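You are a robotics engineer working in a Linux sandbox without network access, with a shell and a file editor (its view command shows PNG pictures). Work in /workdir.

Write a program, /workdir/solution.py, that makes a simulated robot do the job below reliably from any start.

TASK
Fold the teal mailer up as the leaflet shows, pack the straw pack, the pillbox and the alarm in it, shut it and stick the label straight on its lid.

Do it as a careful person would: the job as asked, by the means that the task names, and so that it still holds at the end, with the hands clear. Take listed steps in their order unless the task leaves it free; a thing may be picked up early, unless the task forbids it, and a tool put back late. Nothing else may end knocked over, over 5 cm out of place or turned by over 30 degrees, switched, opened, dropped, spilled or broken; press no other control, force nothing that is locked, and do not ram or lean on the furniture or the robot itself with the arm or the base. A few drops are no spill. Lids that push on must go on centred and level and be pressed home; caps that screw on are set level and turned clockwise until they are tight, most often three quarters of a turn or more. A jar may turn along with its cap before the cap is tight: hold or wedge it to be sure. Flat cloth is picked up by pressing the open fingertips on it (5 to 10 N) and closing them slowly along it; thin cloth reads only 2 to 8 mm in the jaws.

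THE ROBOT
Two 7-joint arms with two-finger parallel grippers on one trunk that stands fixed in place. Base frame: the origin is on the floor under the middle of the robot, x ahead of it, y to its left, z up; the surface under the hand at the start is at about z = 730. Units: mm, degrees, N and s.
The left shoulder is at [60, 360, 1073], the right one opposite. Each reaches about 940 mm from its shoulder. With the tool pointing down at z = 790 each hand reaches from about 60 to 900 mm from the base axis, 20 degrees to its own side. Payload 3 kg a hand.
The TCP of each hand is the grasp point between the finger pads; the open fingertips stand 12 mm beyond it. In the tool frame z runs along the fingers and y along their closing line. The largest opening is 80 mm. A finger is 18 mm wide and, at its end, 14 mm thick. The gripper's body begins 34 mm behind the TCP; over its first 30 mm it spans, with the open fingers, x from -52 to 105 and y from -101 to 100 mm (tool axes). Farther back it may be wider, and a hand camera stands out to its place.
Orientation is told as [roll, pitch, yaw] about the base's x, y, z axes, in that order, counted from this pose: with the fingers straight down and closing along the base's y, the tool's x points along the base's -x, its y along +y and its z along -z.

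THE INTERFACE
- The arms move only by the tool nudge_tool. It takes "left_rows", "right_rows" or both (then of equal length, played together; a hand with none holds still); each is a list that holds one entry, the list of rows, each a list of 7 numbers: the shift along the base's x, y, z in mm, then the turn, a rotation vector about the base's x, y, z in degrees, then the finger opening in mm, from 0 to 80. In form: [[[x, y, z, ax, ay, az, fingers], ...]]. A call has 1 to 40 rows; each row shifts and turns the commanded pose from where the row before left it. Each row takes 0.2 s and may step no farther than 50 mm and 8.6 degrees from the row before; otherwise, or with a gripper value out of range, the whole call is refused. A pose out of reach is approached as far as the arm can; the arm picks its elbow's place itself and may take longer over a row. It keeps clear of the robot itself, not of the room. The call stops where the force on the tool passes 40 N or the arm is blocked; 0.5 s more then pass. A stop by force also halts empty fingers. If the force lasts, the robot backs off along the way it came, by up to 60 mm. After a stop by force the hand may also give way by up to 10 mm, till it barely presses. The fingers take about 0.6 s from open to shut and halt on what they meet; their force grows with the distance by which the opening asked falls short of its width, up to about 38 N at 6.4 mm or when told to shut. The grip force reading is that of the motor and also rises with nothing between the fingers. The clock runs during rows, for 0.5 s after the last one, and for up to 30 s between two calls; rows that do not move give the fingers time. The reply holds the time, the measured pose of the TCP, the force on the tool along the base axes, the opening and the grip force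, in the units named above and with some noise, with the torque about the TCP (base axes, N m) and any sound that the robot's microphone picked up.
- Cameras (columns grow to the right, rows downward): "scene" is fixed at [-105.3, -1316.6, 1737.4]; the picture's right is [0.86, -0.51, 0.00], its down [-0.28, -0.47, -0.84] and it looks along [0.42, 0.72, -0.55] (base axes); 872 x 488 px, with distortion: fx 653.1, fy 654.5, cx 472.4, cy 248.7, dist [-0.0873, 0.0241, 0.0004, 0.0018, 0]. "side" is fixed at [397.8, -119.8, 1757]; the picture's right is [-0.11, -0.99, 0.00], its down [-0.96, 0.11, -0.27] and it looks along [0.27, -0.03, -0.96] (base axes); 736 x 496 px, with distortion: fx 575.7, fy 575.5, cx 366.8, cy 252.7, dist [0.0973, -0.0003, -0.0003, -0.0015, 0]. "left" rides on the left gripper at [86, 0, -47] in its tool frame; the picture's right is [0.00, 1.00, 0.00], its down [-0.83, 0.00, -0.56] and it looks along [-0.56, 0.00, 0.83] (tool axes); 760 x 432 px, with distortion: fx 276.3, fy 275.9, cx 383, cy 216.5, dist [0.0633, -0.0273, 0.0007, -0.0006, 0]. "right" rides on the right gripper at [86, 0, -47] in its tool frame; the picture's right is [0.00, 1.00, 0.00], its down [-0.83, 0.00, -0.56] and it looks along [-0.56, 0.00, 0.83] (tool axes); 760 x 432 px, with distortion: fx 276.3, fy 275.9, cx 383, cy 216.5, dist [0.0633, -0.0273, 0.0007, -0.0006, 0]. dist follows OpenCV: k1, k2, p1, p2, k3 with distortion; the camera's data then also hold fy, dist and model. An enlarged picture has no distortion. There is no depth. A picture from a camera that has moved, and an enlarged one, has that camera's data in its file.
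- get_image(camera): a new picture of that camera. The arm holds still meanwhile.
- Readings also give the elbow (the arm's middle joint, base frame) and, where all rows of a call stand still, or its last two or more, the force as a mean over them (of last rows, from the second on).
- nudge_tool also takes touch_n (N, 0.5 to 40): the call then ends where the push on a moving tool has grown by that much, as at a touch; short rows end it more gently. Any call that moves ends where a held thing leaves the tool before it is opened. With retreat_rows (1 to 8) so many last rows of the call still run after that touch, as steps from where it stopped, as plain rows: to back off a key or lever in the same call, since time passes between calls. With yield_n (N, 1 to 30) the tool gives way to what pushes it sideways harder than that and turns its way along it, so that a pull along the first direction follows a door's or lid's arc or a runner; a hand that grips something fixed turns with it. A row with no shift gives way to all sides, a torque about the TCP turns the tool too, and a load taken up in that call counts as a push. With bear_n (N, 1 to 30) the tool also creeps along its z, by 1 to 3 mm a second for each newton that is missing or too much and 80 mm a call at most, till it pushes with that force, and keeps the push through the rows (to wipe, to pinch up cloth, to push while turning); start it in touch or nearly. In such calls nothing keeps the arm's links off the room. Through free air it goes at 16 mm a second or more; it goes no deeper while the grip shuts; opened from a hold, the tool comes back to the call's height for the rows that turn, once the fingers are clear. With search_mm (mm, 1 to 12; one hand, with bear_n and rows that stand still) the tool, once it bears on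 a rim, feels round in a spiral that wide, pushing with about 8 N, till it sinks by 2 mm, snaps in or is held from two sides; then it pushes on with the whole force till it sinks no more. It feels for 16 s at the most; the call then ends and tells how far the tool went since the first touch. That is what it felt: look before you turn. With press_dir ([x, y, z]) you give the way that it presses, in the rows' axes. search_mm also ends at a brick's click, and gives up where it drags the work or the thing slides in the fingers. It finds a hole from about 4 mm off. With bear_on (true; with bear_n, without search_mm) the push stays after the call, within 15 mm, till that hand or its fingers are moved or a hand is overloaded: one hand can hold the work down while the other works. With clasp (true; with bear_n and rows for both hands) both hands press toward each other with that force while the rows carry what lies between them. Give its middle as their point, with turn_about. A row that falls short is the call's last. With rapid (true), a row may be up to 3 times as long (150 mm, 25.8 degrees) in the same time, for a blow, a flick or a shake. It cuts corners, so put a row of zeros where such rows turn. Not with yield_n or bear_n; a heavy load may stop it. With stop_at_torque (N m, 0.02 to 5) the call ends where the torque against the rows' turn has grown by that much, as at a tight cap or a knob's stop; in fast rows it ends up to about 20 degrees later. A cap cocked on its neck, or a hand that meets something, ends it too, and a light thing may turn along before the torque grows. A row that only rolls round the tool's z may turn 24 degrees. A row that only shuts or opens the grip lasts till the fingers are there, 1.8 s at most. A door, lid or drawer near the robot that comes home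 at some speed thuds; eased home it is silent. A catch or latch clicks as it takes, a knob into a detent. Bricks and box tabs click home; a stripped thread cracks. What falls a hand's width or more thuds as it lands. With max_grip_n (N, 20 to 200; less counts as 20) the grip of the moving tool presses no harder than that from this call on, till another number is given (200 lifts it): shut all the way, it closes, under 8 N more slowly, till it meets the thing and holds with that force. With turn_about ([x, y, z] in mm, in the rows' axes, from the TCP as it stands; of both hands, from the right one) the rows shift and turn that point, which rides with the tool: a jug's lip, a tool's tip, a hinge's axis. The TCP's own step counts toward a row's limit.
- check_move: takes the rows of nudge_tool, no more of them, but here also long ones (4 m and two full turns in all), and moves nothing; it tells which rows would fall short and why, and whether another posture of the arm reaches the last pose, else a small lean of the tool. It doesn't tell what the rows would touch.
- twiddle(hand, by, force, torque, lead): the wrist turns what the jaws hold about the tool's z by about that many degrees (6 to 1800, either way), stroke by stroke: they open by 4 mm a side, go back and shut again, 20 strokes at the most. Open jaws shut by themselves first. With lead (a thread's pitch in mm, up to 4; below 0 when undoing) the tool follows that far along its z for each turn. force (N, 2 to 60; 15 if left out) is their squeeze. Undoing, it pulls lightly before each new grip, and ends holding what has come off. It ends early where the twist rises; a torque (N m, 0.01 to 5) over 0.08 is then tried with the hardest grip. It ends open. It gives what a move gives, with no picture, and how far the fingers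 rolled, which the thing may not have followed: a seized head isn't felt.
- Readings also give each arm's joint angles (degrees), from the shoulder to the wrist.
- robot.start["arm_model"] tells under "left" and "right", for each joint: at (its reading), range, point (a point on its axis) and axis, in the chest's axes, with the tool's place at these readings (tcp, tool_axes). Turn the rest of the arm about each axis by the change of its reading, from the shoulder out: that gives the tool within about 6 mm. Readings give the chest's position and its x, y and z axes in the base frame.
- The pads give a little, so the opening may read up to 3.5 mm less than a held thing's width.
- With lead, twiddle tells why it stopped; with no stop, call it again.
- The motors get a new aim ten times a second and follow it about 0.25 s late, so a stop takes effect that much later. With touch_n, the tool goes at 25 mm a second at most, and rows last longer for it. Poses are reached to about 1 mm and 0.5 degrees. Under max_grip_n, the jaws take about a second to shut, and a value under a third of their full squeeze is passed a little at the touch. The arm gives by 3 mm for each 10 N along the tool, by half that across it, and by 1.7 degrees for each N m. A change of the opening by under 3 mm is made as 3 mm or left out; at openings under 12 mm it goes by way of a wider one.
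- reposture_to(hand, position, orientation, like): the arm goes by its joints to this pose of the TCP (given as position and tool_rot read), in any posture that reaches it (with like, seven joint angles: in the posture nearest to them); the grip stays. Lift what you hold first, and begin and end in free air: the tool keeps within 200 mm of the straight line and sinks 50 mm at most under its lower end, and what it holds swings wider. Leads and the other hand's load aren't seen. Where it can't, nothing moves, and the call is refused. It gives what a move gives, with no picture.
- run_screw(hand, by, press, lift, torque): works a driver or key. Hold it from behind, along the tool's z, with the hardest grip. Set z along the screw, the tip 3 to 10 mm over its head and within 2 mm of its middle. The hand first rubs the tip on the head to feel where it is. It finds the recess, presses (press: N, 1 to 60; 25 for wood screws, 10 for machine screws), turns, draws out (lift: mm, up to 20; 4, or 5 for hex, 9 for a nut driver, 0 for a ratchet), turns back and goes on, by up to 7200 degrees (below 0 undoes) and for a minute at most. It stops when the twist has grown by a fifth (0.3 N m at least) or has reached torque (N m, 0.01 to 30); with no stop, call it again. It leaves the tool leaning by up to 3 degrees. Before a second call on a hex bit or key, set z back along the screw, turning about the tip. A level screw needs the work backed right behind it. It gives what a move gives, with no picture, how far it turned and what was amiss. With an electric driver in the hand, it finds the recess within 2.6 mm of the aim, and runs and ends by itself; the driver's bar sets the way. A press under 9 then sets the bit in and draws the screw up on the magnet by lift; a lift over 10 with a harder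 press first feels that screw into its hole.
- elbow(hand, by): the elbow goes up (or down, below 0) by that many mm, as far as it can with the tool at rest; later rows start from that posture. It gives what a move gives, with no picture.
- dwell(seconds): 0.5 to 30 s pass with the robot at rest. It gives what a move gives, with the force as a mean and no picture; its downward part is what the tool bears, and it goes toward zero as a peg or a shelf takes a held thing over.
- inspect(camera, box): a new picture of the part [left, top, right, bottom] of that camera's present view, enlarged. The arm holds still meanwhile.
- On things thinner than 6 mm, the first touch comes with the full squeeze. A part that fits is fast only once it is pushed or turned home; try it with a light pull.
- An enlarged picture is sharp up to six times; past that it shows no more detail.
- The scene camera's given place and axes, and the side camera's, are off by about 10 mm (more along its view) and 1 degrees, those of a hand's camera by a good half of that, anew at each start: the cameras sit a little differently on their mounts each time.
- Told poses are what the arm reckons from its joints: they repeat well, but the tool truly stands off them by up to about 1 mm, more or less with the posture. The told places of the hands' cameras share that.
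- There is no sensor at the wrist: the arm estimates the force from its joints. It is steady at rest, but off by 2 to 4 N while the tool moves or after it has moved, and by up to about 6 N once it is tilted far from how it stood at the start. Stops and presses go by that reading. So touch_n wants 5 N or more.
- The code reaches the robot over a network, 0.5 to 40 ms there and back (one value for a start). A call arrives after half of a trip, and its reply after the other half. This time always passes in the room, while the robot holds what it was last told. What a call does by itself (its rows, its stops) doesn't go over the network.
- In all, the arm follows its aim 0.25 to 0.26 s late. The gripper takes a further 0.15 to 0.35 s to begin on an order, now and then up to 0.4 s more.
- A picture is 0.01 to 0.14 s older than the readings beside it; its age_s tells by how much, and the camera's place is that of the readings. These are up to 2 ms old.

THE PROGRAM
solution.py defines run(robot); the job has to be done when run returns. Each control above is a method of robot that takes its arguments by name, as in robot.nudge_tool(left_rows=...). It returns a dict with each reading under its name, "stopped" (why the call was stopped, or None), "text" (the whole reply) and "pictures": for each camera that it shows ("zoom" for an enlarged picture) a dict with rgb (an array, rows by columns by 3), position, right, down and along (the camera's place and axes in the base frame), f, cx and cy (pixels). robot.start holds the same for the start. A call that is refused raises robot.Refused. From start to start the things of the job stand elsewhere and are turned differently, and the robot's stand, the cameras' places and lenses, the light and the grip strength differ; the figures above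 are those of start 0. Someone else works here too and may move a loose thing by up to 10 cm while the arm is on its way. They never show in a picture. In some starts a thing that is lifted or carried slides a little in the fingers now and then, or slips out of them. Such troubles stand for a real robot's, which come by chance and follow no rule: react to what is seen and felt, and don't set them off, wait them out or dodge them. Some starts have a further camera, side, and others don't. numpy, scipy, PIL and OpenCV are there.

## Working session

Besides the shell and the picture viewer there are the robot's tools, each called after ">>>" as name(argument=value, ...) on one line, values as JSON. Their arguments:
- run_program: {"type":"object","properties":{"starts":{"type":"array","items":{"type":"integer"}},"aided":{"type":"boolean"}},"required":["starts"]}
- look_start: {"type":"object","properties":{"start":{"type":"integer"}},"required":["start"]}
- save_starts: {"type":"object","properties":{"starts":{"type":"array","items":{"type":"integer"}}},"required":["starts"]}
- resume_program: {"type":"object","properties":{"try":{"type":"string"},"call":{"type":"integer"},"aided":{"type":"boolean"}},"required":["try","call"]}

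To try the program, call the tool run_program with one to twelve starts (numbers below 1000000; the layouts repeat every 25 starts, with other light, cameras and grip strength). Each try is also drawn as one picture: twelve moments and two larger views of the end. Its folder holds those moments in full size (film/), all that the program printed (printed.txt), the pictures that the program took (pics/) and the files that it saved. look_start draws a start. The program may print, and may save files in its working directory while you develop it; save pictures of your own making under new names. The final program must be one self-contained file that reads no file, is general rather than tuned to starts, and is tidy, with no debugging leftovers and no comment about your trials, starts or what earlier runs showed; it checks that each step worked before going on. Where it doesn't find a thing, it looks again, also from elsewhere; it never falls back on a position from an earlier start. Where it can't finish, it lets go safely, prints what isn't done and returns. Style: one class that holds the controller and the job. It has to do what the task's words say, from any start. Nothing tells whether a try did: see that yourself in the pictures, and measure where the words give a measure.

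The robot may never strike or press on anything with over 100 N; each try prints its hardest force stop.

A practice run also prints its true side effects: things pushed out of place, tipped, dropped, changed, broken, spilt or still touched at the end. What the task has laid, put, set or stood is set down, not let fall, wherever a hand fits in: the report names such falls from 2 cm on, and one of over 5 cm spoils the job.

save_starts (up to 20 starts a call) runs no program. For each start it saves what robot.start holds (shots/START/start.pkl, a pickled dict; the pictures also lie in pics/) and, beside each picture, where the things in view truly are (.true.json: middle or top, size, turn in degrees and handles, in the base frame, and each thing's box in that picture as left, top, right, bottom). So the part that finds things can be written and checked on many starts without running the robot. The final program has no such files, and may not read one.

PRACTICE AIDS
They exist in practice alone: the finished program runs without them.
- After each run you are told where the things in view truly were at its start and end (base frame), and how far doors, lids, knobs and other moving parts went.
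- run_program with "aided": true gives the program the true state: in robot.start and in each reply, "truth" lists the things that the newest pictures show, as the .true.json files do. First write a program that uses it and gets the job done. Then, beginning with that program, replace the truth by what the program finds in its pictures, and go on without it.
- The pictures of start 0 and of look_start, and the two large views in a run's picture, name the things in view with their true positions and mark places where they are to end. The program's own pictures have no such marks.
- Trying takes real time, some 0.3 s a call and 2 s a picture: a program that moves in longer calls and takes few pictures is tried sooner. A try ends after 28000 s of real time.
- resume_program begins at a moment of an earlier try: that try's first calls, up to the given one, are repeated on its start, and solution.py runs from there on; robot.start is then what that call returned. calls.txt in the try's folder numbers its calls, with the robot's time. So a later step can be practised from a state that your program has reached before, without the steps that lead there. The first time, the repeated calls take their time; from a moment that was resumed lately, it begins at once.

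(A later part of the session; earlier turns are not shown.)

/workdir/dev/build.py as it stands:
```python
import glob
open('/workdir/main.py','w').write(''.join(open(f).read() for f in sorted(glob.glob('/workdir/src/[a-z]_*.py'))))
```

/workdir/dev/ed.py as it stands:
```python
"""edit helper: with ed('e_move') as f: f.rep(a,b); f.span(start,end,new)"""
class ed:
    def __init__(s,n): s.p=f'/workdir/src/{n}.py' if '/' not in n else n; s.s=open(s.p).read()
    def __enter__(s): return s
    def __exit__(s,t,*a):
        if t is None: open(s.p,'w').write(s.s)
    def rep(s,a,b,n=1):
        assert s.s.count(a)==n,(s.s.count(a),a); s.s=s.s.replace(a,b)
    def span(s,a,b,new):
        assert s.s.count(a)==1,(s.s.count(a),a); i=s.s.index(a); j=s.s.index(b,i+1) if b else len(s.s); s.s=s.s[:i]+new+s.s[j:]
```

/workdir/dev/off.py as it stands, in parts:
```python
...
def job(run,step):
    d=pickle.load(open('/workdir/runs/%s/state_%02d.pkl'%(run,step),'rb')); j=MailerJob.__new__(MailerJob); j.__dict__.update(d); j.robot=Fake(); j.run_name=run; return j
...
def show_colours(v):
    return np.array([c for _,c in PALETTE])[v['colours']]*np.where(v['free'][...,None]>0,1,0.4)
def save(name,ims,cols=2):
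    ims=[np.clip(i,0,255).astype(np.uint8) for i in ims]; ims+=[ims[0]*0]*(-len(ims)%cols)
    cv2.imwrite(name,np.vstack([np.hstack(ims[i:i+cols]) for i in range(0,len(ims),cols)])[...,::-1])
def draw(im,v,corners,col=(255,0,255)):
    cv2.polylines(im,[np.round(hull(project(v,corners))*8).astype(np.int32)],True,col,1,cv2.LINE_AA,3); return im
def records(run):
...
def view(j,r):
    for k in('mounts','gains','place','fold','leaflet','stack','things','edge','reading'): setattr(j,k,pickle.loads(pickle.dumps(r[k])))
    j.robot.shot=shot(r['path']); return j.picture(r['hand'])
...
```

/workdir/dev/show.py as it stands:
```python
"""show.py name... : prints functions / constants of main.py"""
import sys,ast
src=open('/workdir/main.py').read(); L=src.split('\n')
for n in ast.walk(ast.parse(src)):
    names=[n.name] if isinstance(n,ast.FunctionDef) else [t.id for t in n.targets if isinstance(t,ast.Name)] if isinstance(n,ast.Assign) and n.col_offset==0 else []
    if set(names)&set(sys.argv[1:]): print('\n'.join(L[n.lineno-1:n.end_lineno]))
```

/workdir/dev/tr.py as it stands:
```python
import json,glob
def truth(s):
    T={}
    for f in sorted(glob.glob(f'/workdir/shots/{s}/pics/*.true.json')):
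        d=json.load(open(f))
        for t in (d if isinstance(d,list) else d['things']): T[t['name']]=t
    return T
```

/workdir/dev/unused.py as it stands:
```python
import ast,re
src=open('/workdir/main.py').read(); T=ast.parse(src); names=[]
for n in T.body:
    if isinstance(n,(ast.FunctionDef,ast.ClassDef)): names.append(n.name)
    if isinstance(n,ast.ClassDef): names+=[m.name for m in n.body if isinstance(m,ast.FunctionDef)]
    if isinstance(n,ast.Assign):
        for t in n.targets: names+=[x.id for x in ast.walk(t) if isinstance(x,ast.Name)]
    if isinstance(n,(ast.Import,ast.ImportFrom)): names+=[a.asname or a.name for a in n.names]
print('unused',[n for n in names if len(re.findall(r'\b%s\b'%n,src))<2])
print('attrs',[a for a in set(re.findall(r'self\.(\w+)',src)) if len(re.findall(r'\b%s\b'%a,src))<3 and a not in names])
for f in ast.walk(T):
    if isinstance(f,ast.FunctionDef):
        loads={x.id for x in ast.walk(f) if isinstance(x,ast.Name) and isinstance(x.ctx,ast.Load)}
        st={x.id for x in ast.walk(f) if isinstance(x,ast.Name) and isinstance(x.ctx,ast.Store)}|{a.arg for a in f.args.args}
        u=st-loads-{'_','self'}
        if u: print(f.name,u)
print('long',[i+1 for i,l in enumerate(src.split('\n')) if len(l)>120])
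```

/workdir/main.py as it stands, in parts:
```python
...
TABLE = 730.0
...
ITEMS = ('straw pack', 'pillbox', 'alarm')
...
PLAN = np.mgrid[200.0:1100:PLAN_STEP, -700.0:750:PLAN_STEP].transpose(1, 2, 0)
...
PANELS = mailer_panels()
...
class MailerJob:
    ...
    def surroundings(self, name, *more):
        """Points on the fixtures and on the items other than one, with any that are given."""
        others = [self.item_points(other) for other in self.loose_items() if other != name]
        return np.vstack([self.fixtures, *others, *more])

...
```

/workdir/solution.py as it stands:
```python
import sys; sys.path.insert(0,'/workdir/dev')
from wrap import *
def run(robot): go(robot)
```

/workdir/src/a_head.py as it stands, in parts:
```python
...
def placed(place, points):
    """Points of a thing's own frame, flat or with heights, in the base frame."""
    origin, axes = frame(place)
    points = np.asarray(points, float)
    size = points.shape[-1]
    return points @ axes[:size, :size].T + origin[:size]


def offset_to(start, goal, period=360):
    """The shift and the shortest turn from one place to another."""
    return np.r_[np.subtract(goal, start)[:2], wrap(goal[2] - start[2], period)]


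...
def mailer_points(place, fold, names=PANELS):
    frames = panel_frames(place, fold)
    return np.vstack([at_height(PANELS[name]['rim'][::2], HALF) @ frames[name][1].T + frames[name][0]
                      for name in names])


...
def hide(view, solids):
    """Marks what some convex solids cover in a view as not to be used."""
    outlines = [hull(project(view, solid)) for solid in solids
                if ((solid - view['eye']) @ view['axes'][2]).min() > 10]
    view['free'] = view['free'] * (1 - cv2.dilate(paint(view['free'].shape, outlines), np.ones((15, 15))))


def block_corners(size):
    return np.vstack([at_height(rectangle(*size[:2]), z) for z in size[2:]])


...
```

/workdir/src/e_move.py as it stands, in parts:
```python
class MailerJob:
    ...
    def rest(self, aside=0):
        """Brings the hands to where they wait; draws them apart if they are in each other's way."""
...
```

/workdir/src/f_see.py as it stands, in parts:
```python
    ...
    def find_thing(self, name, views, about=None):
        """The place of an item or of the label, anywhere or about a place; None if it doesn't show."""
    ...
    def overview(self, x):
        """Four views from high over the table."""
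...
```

```bash
cd /workdir/dev; export OMP_NUM_THREADS=1 OPENBLAS_NUM_THREADS=1; python - <<'E'
from off import *
run='093_start424'; R=records(run); j=job(run,15); j.fallen={'alarm'}
S=[r for r in R if 'search' in r['by'] and r['call']>554]
V=[view(j,r) for r in S[:4]]; c=placed((588,131,-91),block_corners((62,40,0,15)))
ims=[]
for v in V: ims+=[draw(v['rgb'].astype(np.uint8).copy(),v,c),show_colours(v)]
save('/tmp/s.png',ims,2); print(j.edge,j.left_edge,j.place)
E
```

```text
380.0 532.0 [470.7   0.5 -89.9]
```

View /tmp/s.png

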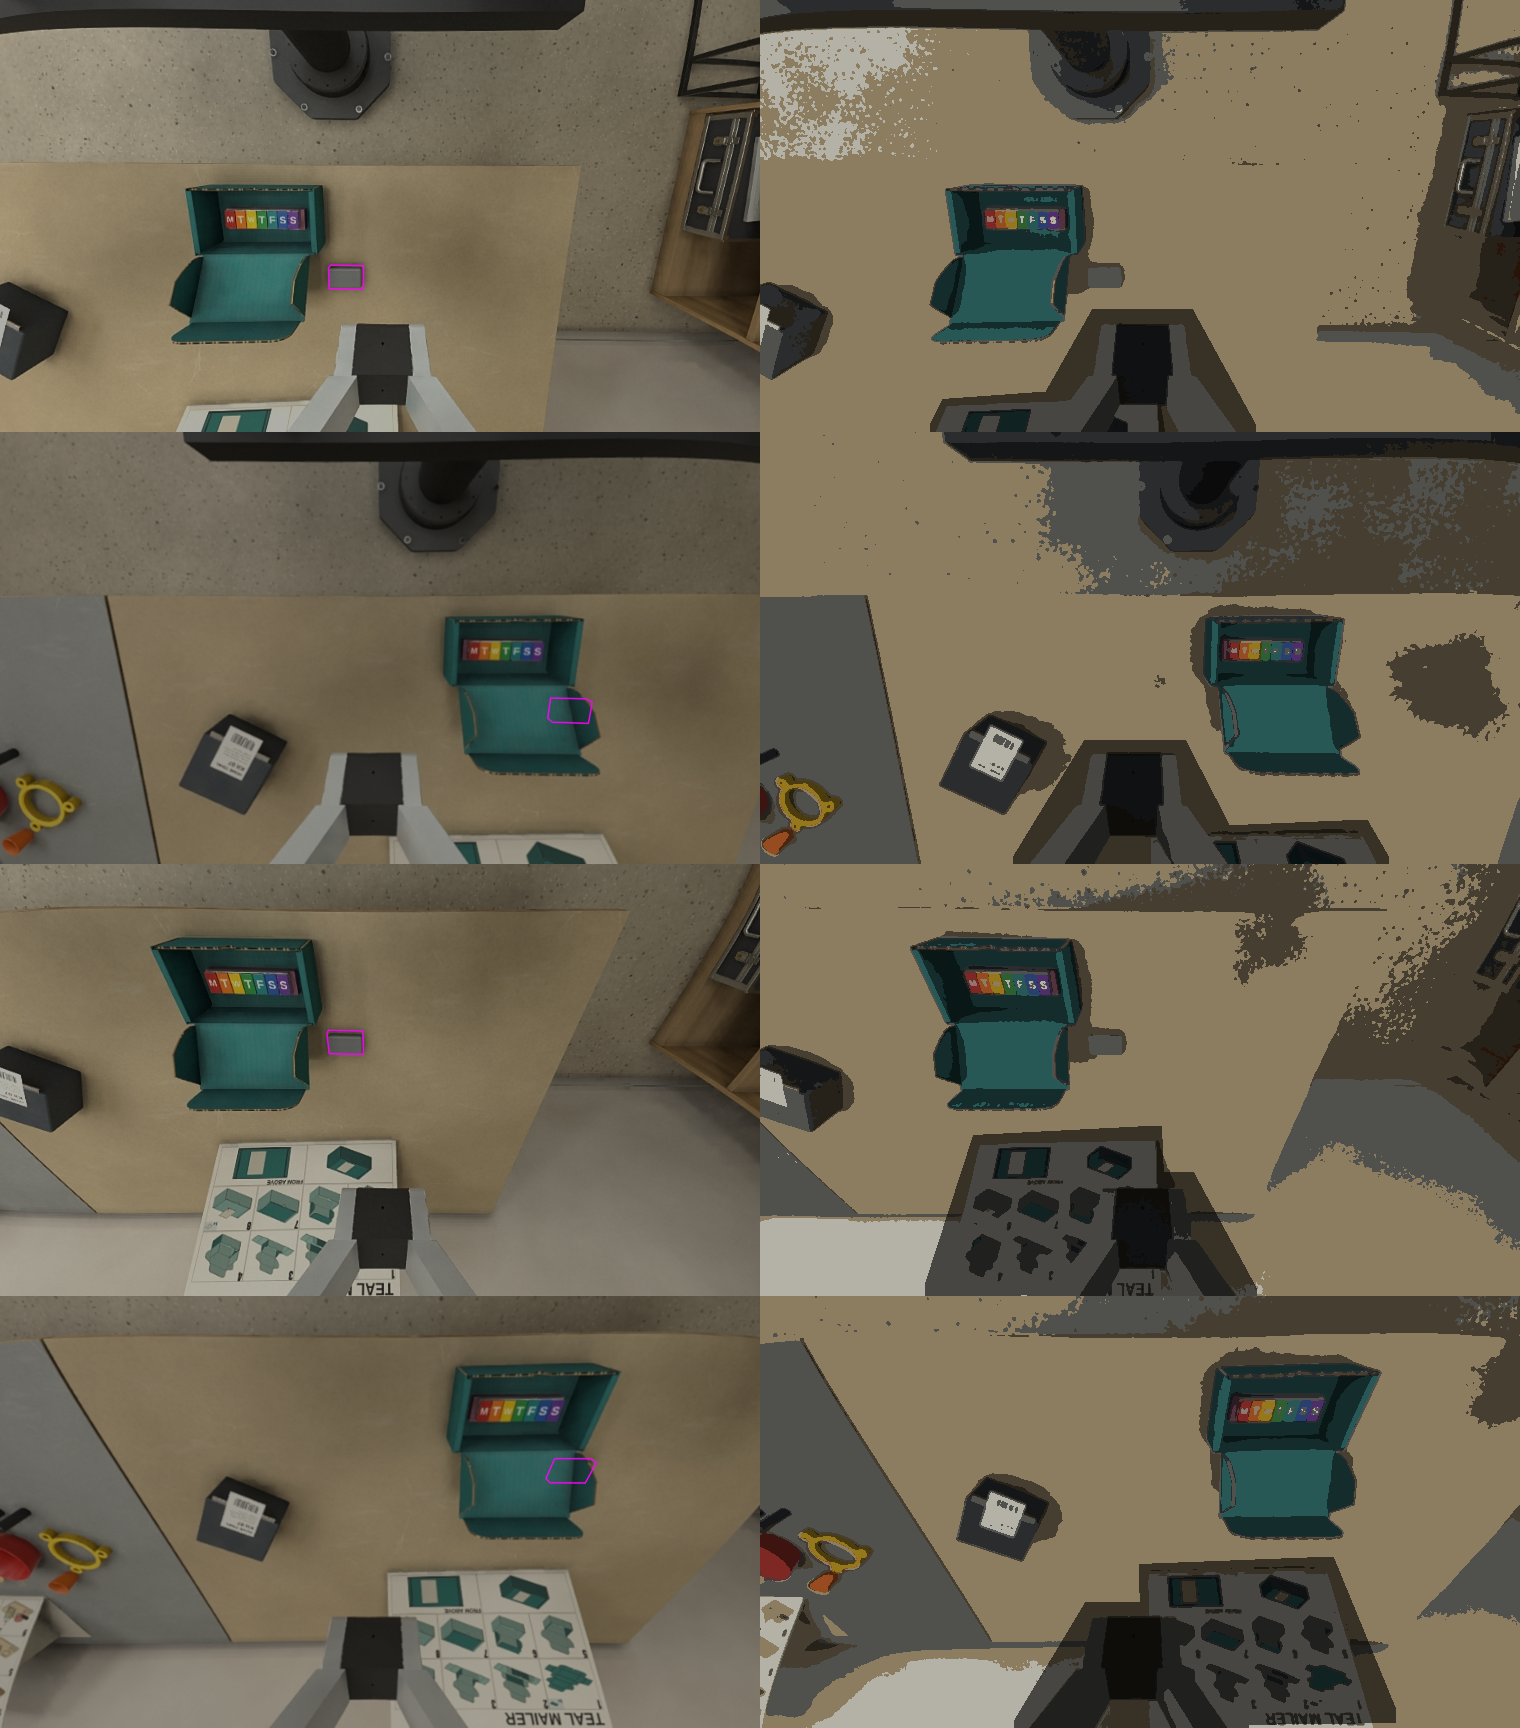

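```bash
cd /workdir/dev; export OMP_NUM_THREADS=1 OPENBLAS_NUM_THREADS=1; python show.py mailer_points mailer_faces; cat > e95.py <<'E'
from ed import ed
with ed('f_see') as f:
    f.span("        # What has fallen may lie with","        best, place = 0.25","        unclaimed = name in self.fallen and self.unclaimed(name)     # its marks may face down now\n")
    f.rep("    def find_held(self,",'''    def unclaimed(self, name):
        """Where on PLAN a fallen item may lie: on the left of the table, clear of the other things."""
        low, high = (self.edge, self.place[1] - 200), (self.leaflet[0], self.left_edge - 10)
        apart = cKDTree(self.surroundings(name)[:, :2]).query(PLAN)[0]
        return ((PLAN > low) & (PLAN < high)).all(-1) & (apart > 22)

    def find_held(self,''')
    f.rep("""        self.rest()
        for x in (430, 520):
            place = self.find_thing(name, self.overview(x))
""","""        self.rest()
        panels = [mailer_points(self.place, self.fold, [panel]) for panel in PANELS]
        for x in (430, 520):
            views = self.overview(x)
            for view in views:
                hide(view, [points for points in panels if points[:, 2].max() > TABLE + 25])
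            place = self.find_thing(name, views)
""")
E
python e95.py && python build.py && python unused.py; cat > t_se.py <<'E'
from off import *
for d in sorted(glob.glob('/workdir/runs/*/views.pkl')):
    run=d.split('/')[-2]
    if int(run[:3])<79 or 'slipped' not in open('/workdir/runs/%s/log.txt'%run).read(): continue
    R=records(run); S=[r for r in R if 'search' in r['by']]
    if not S: continue
    j=job(run,1); j.left_edge=getattr(j,'left_edge',None) or 520
    for k in range(0,len(S),4):
        V=[view(j,r) for r in S[k:k+4]]
        panels=[mailer_points(j.place,j.fold,[p]) for p in PANELS]
        for v in V: hide(v,[p for p in panels if p[:,2].max()>TABLE+25])
        for name in ITEMS:
            t=S[k+3]['truth'][name]; out=[]
            if name not in j.things: j.things[name]=np.array([*t['centre'][:2],t['yaw']]); gone=1
            else: gone=0
            for fl in (set(),{name}):
                j.fallen=fl; p=j.find_thing(name,V); out.append(None if p is None else offset_to((*t['centre'][:2],t['yaw']),p,180))
            if gone: del j.things[name]
            print(run,name,'PACKED' if gone else '',t['centre'],t['tilt'],*out)
E
python t_se.py
```

```text
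def mailer_points(place, fold, names=PANELS):
    frames = panel_frames(place, fold)
    return np.vstack([at_height(PANELS[name]['rim'][::2], HALF) @ frames[name][1].T + frames[name][0]
                      for name in names])
def mailer_faces(view, frames):
    return [at_height(PANELS[name]['outline'], facing_height(view, shift, axes)) @ axes.T + shift
            for name, (shift, axes) in frames.items()]
unused ['__init__']
attrs []
long []
079_start13 straw pack PACKED [491.0, 1.0, 741.0] 0 None None
079_start13 pillbox PACKED [490.0, 0.0, 757.0] 0 None None
079_start13 alarm  [526.0, 182.0, 737.0] 0 [-2.  -2.  -2.5] [-2.  -2.  -2.5]
079_start15 straw pack  [446.0, 182.0, 738.0] 0 [-1. -3.  1.] [-1. -3.  1.]
079_start15 pillbox  [705.0, 313.0, 738.0] 0 [-3.5 -2.   3. ] [-3.5 -2.   3. ]
079_start15 alarm  [606.0, 299.0, 737.0] 0 [-2.  -3.2  4.2] [-2.  -3.2  4.2]
079_start17 straw pack PACKED [489.0, -1.0, 741.0] 0 None None
079_start17 pillbox PACKED [488.0, -2.0, 757.0] 0 None None
079_start17 alarm  [448.0, 344.0, 737.0] 0 [ 0.  -0.8 -2. ] [ 0.  -0.8 -2. ]
085_start19 straw pack  [628.0, 248.0, 738.0] 0 [1.8 0.5 0. ] [1.8 0.5 0. ]
085_start19 pillbox  [767.0, 230.0, 738.0] 0 [ 1.  1. -1.] [ 1.  1. -1.]
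085_start19 alarm  [446.0, 413.0, 737.0] 0 [ 0.  -0.2  0. ] [ 0.  -0.2  0. ]
085_start20 straw pack PACKED [507.0, 42.0, 741.0] 0 None None
085_start20 pillbox PACKED [507.0, 42.0, 757.0] 0 None None
085_start20 alarm  [467.0, 241.0, 737.0] 0 [-1.2 -3.   0. ] [-1.2 -3.   0. ]
087_start223 straw pack  [574.0, 218.0, 738.0] 0 [ 0.8 -2.   0.5] [ 0.8 -2.   0.5]
087_start223 pillbox  [394.0, 505.0, 738.0] 0 [-2. -5.  0.] [-2. -5.  0.]
087_start223 alarm  [605.0, 507.0, 737.0] 0 [-1.5 -3.  -5. ] [-1.5 -3.  -5. ]
093_start414 straw pack PACKED [504.0, 58.0, 741.0] 0 None None
093_start414 pillbox PACKED [503.0, 58.0, 757.0] 0 None None
093_start414 alarm  [540.0, 429.0, 737.0] 0 [ 1.5 -1.   2. ] [ 1.5 -1.   2. ]
093_start424 straw pack  [415.0, 382.0, 738.0] 0 [-0.5  0.   0. ] [-0.5  0.   0. ]
093_start424 pillbox  [610.0, 382.0, 738.0] 0 [-3. -2.  1.] [-3. -2.  1.]
093_start424 alarm  [700.0, 260.0, 737.0] 0 [-2. -1.  0.] [-2. -1.  0.]
093_start424 straw pack PACKED [476.0, 0.0, 741.0] 0 None None
093_start424 pillbox PACKED [474.0, 0.0, 757.0] 0 None None
093_start424 alarm  [588.0, 131.0, 737.0] 180 None [ 2. -1.  5.]
093_start424 straw pack PACKED [476.0, 0.0, 741.0] 0 None None
093_start424 pillbox PACKED [474.0, 0.0, 757.0] 0 None None
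093_start424 alarm  [588.0, 131.0, 737.0] 180 None [-2.  -0.5  1. ]
```

```bash
cd /workdir/dev; export OMP_NUM_THREADS=1 OPENBLAS_NUM_THREADS=1; timeout 200 python dry.py 24 2>&1 | tail -4 | cut -c1-200; cd ..; cp main.py solution.py; cp main.py dev/main_094.py
```

```text
24 edge 384 wall [454 -60 -90] tray [540   0 -90] lid [480   0 -90] t 1144 real 43
   1 make room:  | park straw [704 275 270]; park alarm [614 350   0]; park pillb [794 125  90]
   2 raise the front wall:  | push [454. -60. -90.]
   18 stick the label on: fix r -10 | 
```

>>> run_program(starts=[424,501,503,505,507,508,509,511,512,513,517,518], aided=false)

```text
start 424: the program ran to its end; ended at 1258 s after 604 calls; force stops 0; side effects: none; picture: runs/094_start424/film.png
truly, at the start (base frame, mm): teal mailer middle [537.0, -168.0, 731.0], turned -97.0 degrees; straw pack middle [498.0, 163.0, 738.0], turned -94.0 degrees; teal mailer inside top [541.0, -168.0, 733.0], turned -97.0 degrees; pillbox middle [742.0, 23.0, 738.0], turned 45.0 degrees; alarm middle [652.0, 134.0, 737.0], turned -153.0 degrees; label middle [634.0, -439.0, 805.0], turned -120.0 degrees; teal mailer right wall top middle [518.0, -327.0, 731.0], turned to -0.0 degrees (shut 90.0, open 0.0); teal mailer right inner wall middle [514.0, -360.0, 731.0], turned to -0.0 degrees (shut 90.0, open 0.0); teal mailer right outer wall middle [522.0, -292.0, 731.0], turned to -0.0 degrees (shut 90.0, open 0.0); teal mailer right front ear middle [443.0, -270.0, 731.0], turned to -0.0 degrees (shut 90.0, open 0.0); teal mailer right back ear middle [605.0, -289.0, 731.0], turned to 0.0 degrees (shut 90.0, open 0.0); label feeder middle [672.0, -460.0, 767.0], turned -120.0 degrees; teal mailer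 right lid wing middle [688.0, -291.0, 731.0], turned to 0.0 degrees (shut 90.0, open 0.0); teal mailer front wall middle [454.0, -158.0, 731.0], turned to 0.0 degrees (shut 90.0, open 0.0); teal mailer left inner wall middle [559.0, 25.0, 731.0], turned to -0.0 degrees (shut 90.0, open 0.0); teal mailer back wall middle [619.0, -178.0, 731.0], turned to -0.0 degrees (shut 90.0, open 0.0)
truly, at the end (base frame, mm): teal mailer middle [474.0, -4.0, 731.0], turned -90.0 degrees; straw pack middle [477.0, -3.0, 741.0], turned -91.0 degrees; teal mailer inside top [478.0, -4.0, 733.0], turned -90.0 degrees; pillbox middle [475.0, -3.0, 757.0], turned 90.0 degrees; alarm middle [474.0, 0.0, 772.0], turned -88.0 degrees; label middle [475.0, -28.0, 794.0], turned -92.0 degrees; teal mailer right wall top middle [473.0, -95.0, 794.0], turned to 92.0 degrees (shut 90.0, open 0.0); teal mailer left wall top middle [474.0, 86.0, 794.0], turned to 90.6 degrees (shut 90.0, open 0.0); teal mailer right lid wing middle [475.0, -85.0, 769.0], turned to 93.7 degrees (shut 90.0, open 0.0); teal mailer left lid wing middle [476.0, 76.0, 769.0], turned to 94.4 degrees (shut 90.0, open 0.0); teal mailer right outer wall middle [473.0, -98.0, 763.0], turned to 89.6 degrees (shut 90.0, open 0.0); teal mailer left outer wall middle [474.0, 89.0, 763.0], turned to 89.6 degrees (shut 90.0, open 0.0); teal mailer right inner wall middle [473.0, -91.0, 764.0], turned to 87.4 degrees (shut 90.0, open 0.0); teal mailer left inner wall middle [474.0, 82.0, 764.0], turned to 88.8 degrees (shut 90.0, open 0.0); teal mailer left front ear middle [445.0, 86.0, 762.0], turned to 89.4 degrees (shut 90.0, open 0.0); teal mailer right back ear middle [501.0, -95.0, 761.0], turned to 89.5 degrees (shut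 90.0, open 0.0)
truly, parts that move: teal mailer right wall top turns from 90 (shut) to 0 (open) degrees: -0 at the start, -0 to 93.3 on the way, 92 at the end; teal mailer right inner wall turns from 90 (shut) to 0 (open) degrees: -0 at the start, -0 to 118.5 on the way, 87.4 at the end; teal mailer right outer wall turns from 90 (shut) to 0 (open) degrees: -0 at the start, -0.1 to 90.4 on the way, 89.6 at the end; teal mailer right front ear turns from 90 (shut) to 0 (open) degrees: -0 at the start, -16.5 to 152.7 on the way, 89.4 at the end; teal mailer right back ear turns from 90 (shut) to 0 (open) degrees: 0 at the start, -6.2 to 146.7 on the way, 89.5 at the end; teal mailer right lid wing turns from 90 (shut) to 0 (open) degrees: 0 at the start, 0 to 158.1 on the way, 93.7 at the end; teal mailer front wall turns from 90 (shut) to 0 (open) degrees: 0 at the start, -0.1 to 142.4 on the way, 89.3 at the end; teal mailer left inner wall turns from 90 (shut) to 0 (open) degrees: -0 at the start, -0 to 107.2 on the way, 88.8 at the end
The mailer is folded, packed, shut and labelled.

start 501: the program ran to its end; ended at 1216 s after 587 calls; force stops 0; side effects: none; picture: runs/094_start501/film.png
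truly, at the start (base frame, mm): teal mailer middle [587.0, 11.0, 731.0], turned -77.0 degrees; straw pack middle [718.0, 434.0, 738.0], turned -97.0 degrees; teal mailer inside top [591.0, 12.0, 733.0], turned -77.0 degrees; pillbox middle [807.0, 318.0, 738.0], turned 124.0 degrees; alarm middle [572.0, 371.0, 737.0], turned -153.0 degrees; label middle [725.0, -372.0, 805.0], turned -102.0 degrees; teal mailer right front ear middle [532.0, -116.0, 731.0], turned to -0.0 degrees (shut 90.0, open 0.0); teal mailer front wall middle [506.0, -7.0, 731.0], turned to 0.0 degrees (shut 90.0, open 0.0); teal mailer right outer wall middle [614.0, -111.0, 731.0], turned to -0.0 degrees (shut 90.0, open 0.0); teal mailer right wall top middle [622.0, -145.0, 731.0], turned to -0.0 degrees (shut 90.0, open 0.0); teal mailer right inner wall middle [629.0, -178.0, 731.0], turned to -0.0 degrees (shut 90.0, open 0.0); teal mailer left front ear middle [483.0, 103.0, 731.0], turned to -0.0 degrees (shut 90.0, open 0.0); teal mailer right back ear middle [691.0, -80.0, 731.0], turned to 0.0 degrees (shut 90.0, open 0.0); teal mailer back wall middle [668.0, 30.0, 731.0], turned to -0.0 degrees (shut 90.0, open 0.0); teal mailer left outer wall middle [559.0, 133.0, 731.0], turned to -0.0 degrees (shut 90.0, open 0.0); teal mailer left inner wall middle [544.0, 200.0, 731.0], turned to -0.0 degrees (shut 90.0, open 0.0)
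truly, at the end (base frame, mm): teal mailer middle [476.0, -4.0, 731.0], turned -91.0 degrees; straw pack middle [481.0, -2.0, 741.0], turned -91.0 degrees; pillbox middle [479.0, -2.0, 757.0], turned 89.0 degrees; alarm middle [479.0, -2.0, 772.0], turned -91.0 degrees; label middle [479.0, -27.0, 794.0], turned -89.0 degrees; teal mailer right wall top middle [475.0, -94.0, 794.0], turned to 93.8 degrees (shut 90.0, open 0.0); teal mailer left wall top middle [477.0, 86.0, 795.0], turned to 90.3 degrees (shut 90.0, open 0.0); teal mailer right lid wing middle [477.0, -86.0, 769.0], turned to 90.7 degrees (shut 90.0, open 0.0); teal mailer right outer wall middle [475.0, -98.0, 763.0], turned to 89.6 degrees (shut 90.0, open 0.0); teal mailer left lid wing middle [479.0, 77.0, 769.0], turned to 91.2 degrees (shut 90.0, open 0.0); teal mailer left outer wall middle [477.0, 89.0, 763.0], turned to 89.6 degrees (shut 90.0, open 0.0); teal mailer right inner wall middle [476.0, -90.0, 763.0], turned to 85.5 degrees (shut 90.0, open 0.0); teal mailer left inner wall middle [477.0, 82.0, 764.0], turned to 89.1 degrees (shut 90.0, open 0.0); teal mailer right back ear middle [504.0, -94.0, 761.0], turned to 89.5 degrees (shut 90.0, open 0.0); teal mailer left front ear middle [448.0, 86.0, 762.0], turned to 89.4 degrees (shut 90.0, open 0.0); teal mailer left back ear middle [505.0, 86.0, 761.0], turned to 89.5 degrees (shut 90.0, open 0.0)
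truly, parts that move: teal mailer right front ear turns from 90 (shut) to 0 (open) degrees: -0 at the start, -23.2 to 154.8 on the way, 89.4 at the end; teal mailer front wall turns from 90 (shut) to 0 (open) degrees: 0 at the start, -0.1 to 144.8 on the way, 89.3 at the end; teal mailer right outer wall turns from 90 (shut) to 0 (open) degrees: -0 at the start, -0.1 to 90.4 on the way, 89.6 at the end; teal mailer right wall top turns from 90 (shut) to 0 (open) degrees: -0 at the start, -0 to 94.2 on the way, 93.8 at the end; teal mailer right inner wall turns from 90 (shut) to 0 (open) degrees: -0 at the start, -0 to 118.8 on the way, 85.5 at the end; teal mailer left front ear turns from 90 (shut) to 0 (open) degrees: -0 at the start, -23.2 to 156.6 on the way, 89.4 at the end; teal mailer right back ear turns from 90 (shut) to 0 (open) degrees: 0 at the start, -10.1 to 151 on the way, 89.5 at the end; teal mailer back wall turns from 90 (shut) to 0 (open) degrees: -0 at the start, -0 to 146.3 on the way, 91.1 at the end
Interrupted: the item slipped out of the fingers
The mailer is folded, packed, shut and labelled.

start 503: the program ran to its end; ended at 1169 s after 559 calls; force stops 0; side effects: none; picture: runs/094_start503/film.png
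truly, at the start (base frame, mm): teal mailer middle [505.0, 33.0, 731.0], turned -71.0 degrees; straw pack middle [687.0, 451.0, 738.0], turned -169.0 degrees; teal mailer inside top [508.0, 34.0, 733.0], turned -71.0 degrees; pillbox middle [558.0, 292.0, 738.0], turned -87.0 degrees; alarm middle [725.0, 298.0, 737.0], turned 0.0 degrees; label middle [669.0, -275.0, 805.0], turned -93.0 degrees; teal mailer right inner wall middle [569.0, -150.0, 731.0], turned to -0.0 degrees (shut 90.0, open 0.0); teal mailer right wall top middle [557.0, -118.0, 731.0], turned to -0.0 degrees (shut 90.0, open 0.0); teal mailer right outer wall middle [546.0, -85.0, 731.0], turned to -0.0 degrees (shut 90.0, open 0.0); teal mailer right front ear middle [465.0, -100.0, 731.0], turned to -0.0 degrees (shut 90.0, open 0.0); teal mailer right back ear middle [619.0, -46.0, 731.0], turned to 0.0 degrees (shut 90.0, open 0.0); label feeder middle [712.0, -277.0, 767.0], turned -93.0 degrees; teal mailer front wall middle [427.0, 6.0, 731.0], turned to 0.0 degrees (shut 90.0, open 0.0); teal mailer right lid wing middle [694.0, -12.0, 731.0], turned to 0.0 degrees (shut 90.0, open 0.0); teal mailer back wall middle [583.0, 60.0, 731.0], turned to -0.0 degrees (shut 90.0, open 0.0); teal mailer lid middle [660.0, 87.0, 731.0], turned to -0.0 degrees (shut 90.0, open 0.0)
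truly, at the end (base frame, mm): teal mailer middle [500.0, 37.0, 731.0], turned -90.0 degrees; straw pack middle [504.0, 38.0, 741.0], turned -90.0 degrees; teal mailer inside top [504.0, 37.0, 733.0], turned -90.0 degrees; pillbox middle [505.0, 37.0, 757.0], turned -90.0 degrees; alarm middle [502.0, 37.0, 772.0], turned 90.0 degrees; label middle [502.0, 17.0, 794.0], turned -90.0 degrees; teal mailer right wall top middle [500.0, -53.0, 794.0], turned to 93.7 degrees (shut 90.0, open 0.0); teal mailer left wall top middle [499.0, 128.0, 795.0], turned to 90.2 degrees (shut 90.0, open 0.0); teal mailer right lid wing middle [502.0, -43.0, 769.0], turned to 93.6 degrees (shut 90.0, open 0.0); teal mailer right outer wall middle [500.0, -56.0, 763.0], turned to 89.6 degrees (shut 90.0, open 0.0); teal mailer left lid wing middle [501.0, 118.0, 769.0], turned to 92.9 degrees (shut 90.0, open 0.0); teal mailer left outer wall middle [499.0, 131.0, 763.0], turned to 89.6 degrees (shut 90.0, open 0.0); teal mailer right inner wall middle [500.0, -49.0, 763.0], turned to 85.7 degrees (shut 90.0, open 0.0); teal mailer left inner wall middle [499.0, 124.0, 764.0], turned to 89.1 degrees (shut 90.0, open 0.0); teal mailer right front ear middle [471.0, -53.0, 762.0], turned to 89.4 degrees (shut 90.0, open 0.0); teal mailer right back ear middle [529.0, -52.0, 761.0], turned to 89.5 degrees (shut 90.0, open 0.0)
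truly, parts that move: teal mailer right inner wall turns from 90 (shut) to 0 (open) degrees: -0 at the start, -0 to 117.8 on the way, 85.7 at the end; teal mailer right wall top turns from 90 (shut) to 0 (open) degrees: -0 at the start, -0 to 93.9 on the way, 93.7 at the end; teal mailer right outer wall turns from 90 (shut) to 0 (open) degrees: -0 at the start, -0.1 to 90.4 on the way, 89.6 at the end; teal mailer right front ear turns from 90 (shut) to 0 (open) degrees: -0 at the start, -26.3 to 155.1 on the way, 89.4 at the end; teal mailer right back ear turns from 90 (shut) to 0 (open) degrees: 0 at the start, -11.6 to 150.6 on the way, 89.5 at the end; teal mailer front wall turns from 90 (shut) to 0 (open) degrees: 0 at the start, 0 to 145.9 on the way, 89.3 at the end; teal mailer right lid wing turns from 90 (shut) to 0 (open) degrees: 0 at the start, 0 to 158.8 on the way, 93.6 at the end; teal mailer back wall turns from 90 (shut) to 0 (open) degrees: -0 at the start, -0 to 147.1 on the way, 91.1 at the end
The mailer is folded, packed, shut and labelled.

start 505: the program ran to its end; ended at 1204 s after 564 calls; force stops 0; side effects: none; picture: runs/094_start505/film.png
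truly, at the start (base frame, mm): teal mailer middle [583.0, 80.0, 731.0], turned -106.0 degrees; straw pack middle [879.0, 338.0, 738.0], turned -15.0 degrees; teal mailer inside top [587.0, 79.0, 733.0], turned -106.0 degrees; pillbox middle [749.0, 490.0, 738.0], turned -140.0 degrees; alarm middle [636.0, 408.0, 737.0], turned 0.0 degrees; label middle [660.0, -339.0, 805.0], turned -106.0 degrees; teal mailer right back ear middle [631.0, -50.0, 731.0], turned to 0.0 degrees (shut 90.0, open 0.0); teal mailer right inner wall middle [531.0, -107.0, 731.0], turned to -0.0 degrees (shut 90.0, open 0.0); teal mailer right wall top middle [540.0, -74.0, 731.0], turned to -0.0 degrees (shut 90.0, open 0.0); teal mailer right outer wall middle [549.0, -41.0, 731.0], turned to -0.0 degrees (shut 90.0, open 0.0); teal mailer right lid wing middle [713.0, -65.0, 731.0], turned to 0.0 degrees (shut 90.0, open 0.0); teal mailer left front ear middle [534.0, 210.0, 731.0], turned to -0.0 degrees (shut 90.0, open 0.0); teal mailer right front ear middle [474.0, -7.0, 731.0], turned to -0.0 degrees (shut 90.0, open 0.0); teal mailer left wall top middle [626.0, 234.0, 731.0], turned to -0.0 degrees (shut 90.0, open 0.0); teal mailer back wall middle [663.0, 58.0, 731.0], turned to -0.0 degrees (shut 90.0, open 0.0); teal mailer left outer wall middle [616.0, 200.0, 731.0], turned to -0.0 degrees (shut 90.0, open 0.0)
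truly, at the end (base frame, mm): teal mailer middle [482.0, -8.0, 731.0], turned -89.0 degrees; straw pack middle [487.0, -7.0, 741.0], turned 91.0 degrees; teal mailer inside top [486.0, -8.0, 733.0], turned -89.0 degrees; pillbox middle [488.0, -9.0, 757.0], turned -89.0 degrees; alarm middle [485.0, -7.0, 772.0], turned 91.0 degrees; label middle [484.0, -27.0, 794.0], turned -89.0 degrees; teal mailer right wall top middle [483.0, -98.0, 794.0], turned to 94.5 degrees (shut 90.0, open 0.0); teal mailer left wall top middle [481.0, 82.0, 794.0], turned to 90.6 degrees (shut 90.0, open 0.0); teal mailer right lid wing middle [485.0, -88.0, 769.0], turned to 94.3 degrees (shut 90.0, open 0.0); teal mailer left lid wing middle [483.0, 73.0, 769.0], turned to 94.1 degrees (shut 90.0, open 0.0); teal mailer right outer wall middle [484.0, -101.0, 763.0], turned to 89.6 degrees (shut 90.0, open 0.0); teal mailer left outer wall middle [481.0, 86.0, 763.0], turned to 89.6 degrees (shut 90.0, open 0.0); teal mailer right inner wall middle [483.0, -94.0, 763.0], turned to 84.8 degrees (shut 90.0, open 0.0); teal mailer left inner wall middle [481.0, 79.0, 764.0], turned to 88.8 degrees (shut 90.0, open 0.0); teal mailer right front ear middle [454.0, -98.0, 762.0], turned to 89.4 degrees (shut 90.0, open 0.0); teal mailer left front ear middle [452.0, 82.0, 762.0], turned to 89.4 degrees (shut 90.0, open 0.0)
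truly, parts that move: teal mailer right back ear turns from 90 (shut) to 0 (open) degrees: 0 at the start, -8.4 to 151 on the way, 89.5 at the end; teal mailer right inner wall turns from 90 (shut) to 0 (open) degrees: -0 at the start, -0 to 118.5 on the way, 84.8 at the end; teal mailer right wall top turns from 90 (shut) to 0 (open) degrees: -0 at the start, -0 to 94.7 on the way, 94.5 at the end; teal mailer right outer wall turns from 90 (shut) to 0 (open) degrees: -0 at the start, -0.1 to 90.5 on the way, 89.6 at the end; teal mailer right lid wing turns from 90 (shut) to 0 (open) degrees: 0 at the start, -1.3 to 158.3 on the way, 94.3 at the end; teal mailer left front ear turns from 90 (shut) to 0 (open) degrees: -0 at the start, -21.9 to 158 on the way, 89.4 at the end; teal mailer right front ear turns from 90 (shut) to 0 (open) degrees: -0 at the start, -21.9 to 156.3 on the way, 89.4 at the end; teal mailer left wall top turns from 90 (shut) to 0 (open) degrees: -0 at the start, -0 to 98 on the way, 90.6 at the end
The mailer is folded, packed, shut and labelled.

start 507: the program ran to its end; ended at 1249 s after 586 calls; force stops 0; side effects: none; picture: runs/094_start507/film.png
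truly, at the start (base frame, mm): teal mailer middle [451.0, -75.0, 731.0], turned -94.0 degrees; straw pack middle [593.0, 173.0, 738.0], turned -101.0 degrees; teal mailer inside top [455.0, -75.0, 733.0], turned -94.0 degrees; pillbox middle [715.0, 296.0, 738.0], turned 106.0 degrees; alarm middle [525.0, 284.0, 737.0], turned -1.0 degrees; label middle [631.0, -442.0, 805.0], turned -120.0 degrees; teal mailer left inner wall middle [465.0, 118.0, 731.0], turned to -0.0 degrees (shut 90.0, open 0.0); teal mailer left wall top middle [463.0, 84.0, 731.0], turned to -0.0 degrees (shut 90.0, open 0.0); teal mailer right lid wing middle [608.0, -192.0, 731.0], turned to 0.0 degrees (shut 90.0, open 0.0); teal mailer tuck flap middle [693.0, -92.0, 731.0], turned to -0.0 degrees (shut 90.0, open 0.0); teal mailer lid middle [615.0, -87.0, 731.0], turned to -0.0 degrees (shut 90.0, open 0.0); teal mailer left outer wall middle [460.0, 50.0, 731.0], turned to -0.0 degrees (shut 90.0, open 0.0); teal mailer right back ear middle [525.0, -193.0, 731.0], turned to 0.0 degrees (shut 90.0, open 0.0); teal mailer left back ear middle [541.0, 31.0, 731.0], turned to 0.0 degrees (shut 90.0, open 0.0); teal mailer left front ear middle [378.0, 43.0, 731.0], turned to -0.0 degrees (shut 90.0, open 0.0); teal mailer back wall middle [534.0, -81.0, 731.0], turned to -0.0 degrees (shut 90.0, open 0.0)
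truly, at the end (base frame, mm): teal mailer middle [454.0, -1.0, 731.0], turned -89.0 degrees; straw pack middle [458.0, 0.0, 741.0], turned -89.0 degrees; teal mailer inside top [458.0, -1.0, 733.0], turned -89.0 degrees; pillbox middle [457.0, 0.0, 757.0], turned 91.0 degrees; alarm middle [455.0, 3.0, 772.0], turned -89.0 degrees; label middle [456.0, -21.0, 794.0], turned -88.0 degrees; teal mailer left wall top middle [453.0, 89.0, 794.0], turned to 90.5 degrees (shut 90.0, open 0.0); teal mailer right wall top middle [455.0, -91.0, 794.0], turned to 94.2 degrees (shut 90.0, open 0.0); teal mailer left lid wing middle [454.0, 79.0, 769.0], turned to 94.2 degrees (shut 90.0, open 0.0); teal mailer right lid wing middle [457.0, -81.0, 769.0], turned to 94.6 degrees (shut 90.0, open 0.0); teal mailer left outer wall middle [453.0, 93.0, 763.0], turned to 89.6 degrees (shut 90.0, open 0.0); teal mailer right outer wall middle [455.0, -95.0, 763.0], turned to 89.6 degrees (shut 90.0, open 0.0); teal mailer left inner wall middle [453.0, 85.0, 764.0], turned to 88.8 degrees (shut 90.0, open 0.0); teal mailer right inner wall middle [455.0, -87.0, 763.0], turned to 85.2 degrees (shut 90.0, open 0.0); teal mailer right front ear middle [426.0, -92.0, 762.0], turned to 89.4 degrees (shut 90.0, open 0.0); teal mailer left front ear middle [424.0, 89.0, 762.0], turned to 89.4 degrees (shut 90.0, open 0.0)
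truly, parts that move: teal mailer left inner wall turns from 90 (shut) to 0 (open) degrees: -0 at the start, -0 to 110.3 on the way, 88.8 at the end; teal mailer left wall top turns from 90 (shut) to 0 (open) degrees: -0 at the start, -0 to 97.7 on the way, 90.5 at the end; teal mailer right lid wing turns from 90 (shut) to 0 (open) degrees: 0 at the start, -1.4 to 161.1 on the way, 94.6 at the end; teal mailer tuck flap turns from 90 (shut) to 0 (open) degrees: -0 at the start, -0.5 to 118.1 on the way, 88.1 at the end; teal mailer lid turns from 90 (shut) to 0 (open) degrees: -0 at the start, -102.3 to 91.5 on the way, 91.5 at the end; teal mailer left outer wall turns from 90 (shut) to 0 (open) degrees: -0 at the start, -0.1 to 90.4 on the way, 89.6 at the end; teal mailer right back ear turns from 90 (shut) to 0 (open) degrees: 0 at the start, -12.8 to 153.7 on the way, 89.5 at the end; teal mailer left back ear turns from 90 (shut) to 0 (open) degrees: 0 at the start, -27.8 to 148 on the way, 89.5 at the end
The mailer is folded, packed, shut and labelled.

start 508: the program ran to its end; ended at 1171 s after 564 calls; force stops 0; side effects: none; picture: runs/094_start508/film.png
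truly, at the start (base frame, mm): teal mailer middle [585.0, -21.0, 731.0], turned -127.0 degrees; straw pack middle [843.0, 367.0, 738.0], turned 17.0 degrees; teal mailer inside top [588.0, -24.0, 733.0], turned -127.0 degrees; pillbox middle [678.0, 228.0, 738.0], turned -9.0 degrees; alarm middle [682.0, 307.0, 737.0], turned 148.0 degrees; label middle [738.0, -353.0, 805.0], turned -72.0 degrees; teal mailer right lid wing middle [653.0, -204.0, 731.0], turned to 0.0 degrees (shut 90.0, open 0.0); teal mailer right back ear middle [582.0, -160.0, 731.0], turned to 0.0 degrees (shut 90.0, open 0.0); teal mailer right wall top middle [489.0, -149.0, 731.0], turned to -0.0 degrees (shut 90.0, open 0.0); teal mailer right outer wall middle [510.0, -121.0, 731.0], turned to -0.0 degrees (shut 90.0, open 0.0); teal mailer right inner wall middle [468.0, -176.0, 731.0], turned to -0.0 degrees (shut 90.0, open 0.0); teal mailer lid middle [716.0, -120.0, 731.0], turned to -0.0 degrees (shut 90.0, open 0.0); teal mailer back wall middle [651.0, -71.0, 731.0], turned to -0.0 degrees (shut 90.0, open 0.0); label feeder middle [779.0, -340.0, 767.0], turned -72.0 degrees; teal mailer tuck flap middle [778.0, -167.0, 731.0], turned to -0.0 degrees (shut 90.0, open 0.0); teal mailer right front ear middle [452.0, -62.0, 731.0], turned to -0.0 degrees (shut 90.0, open 0.0)
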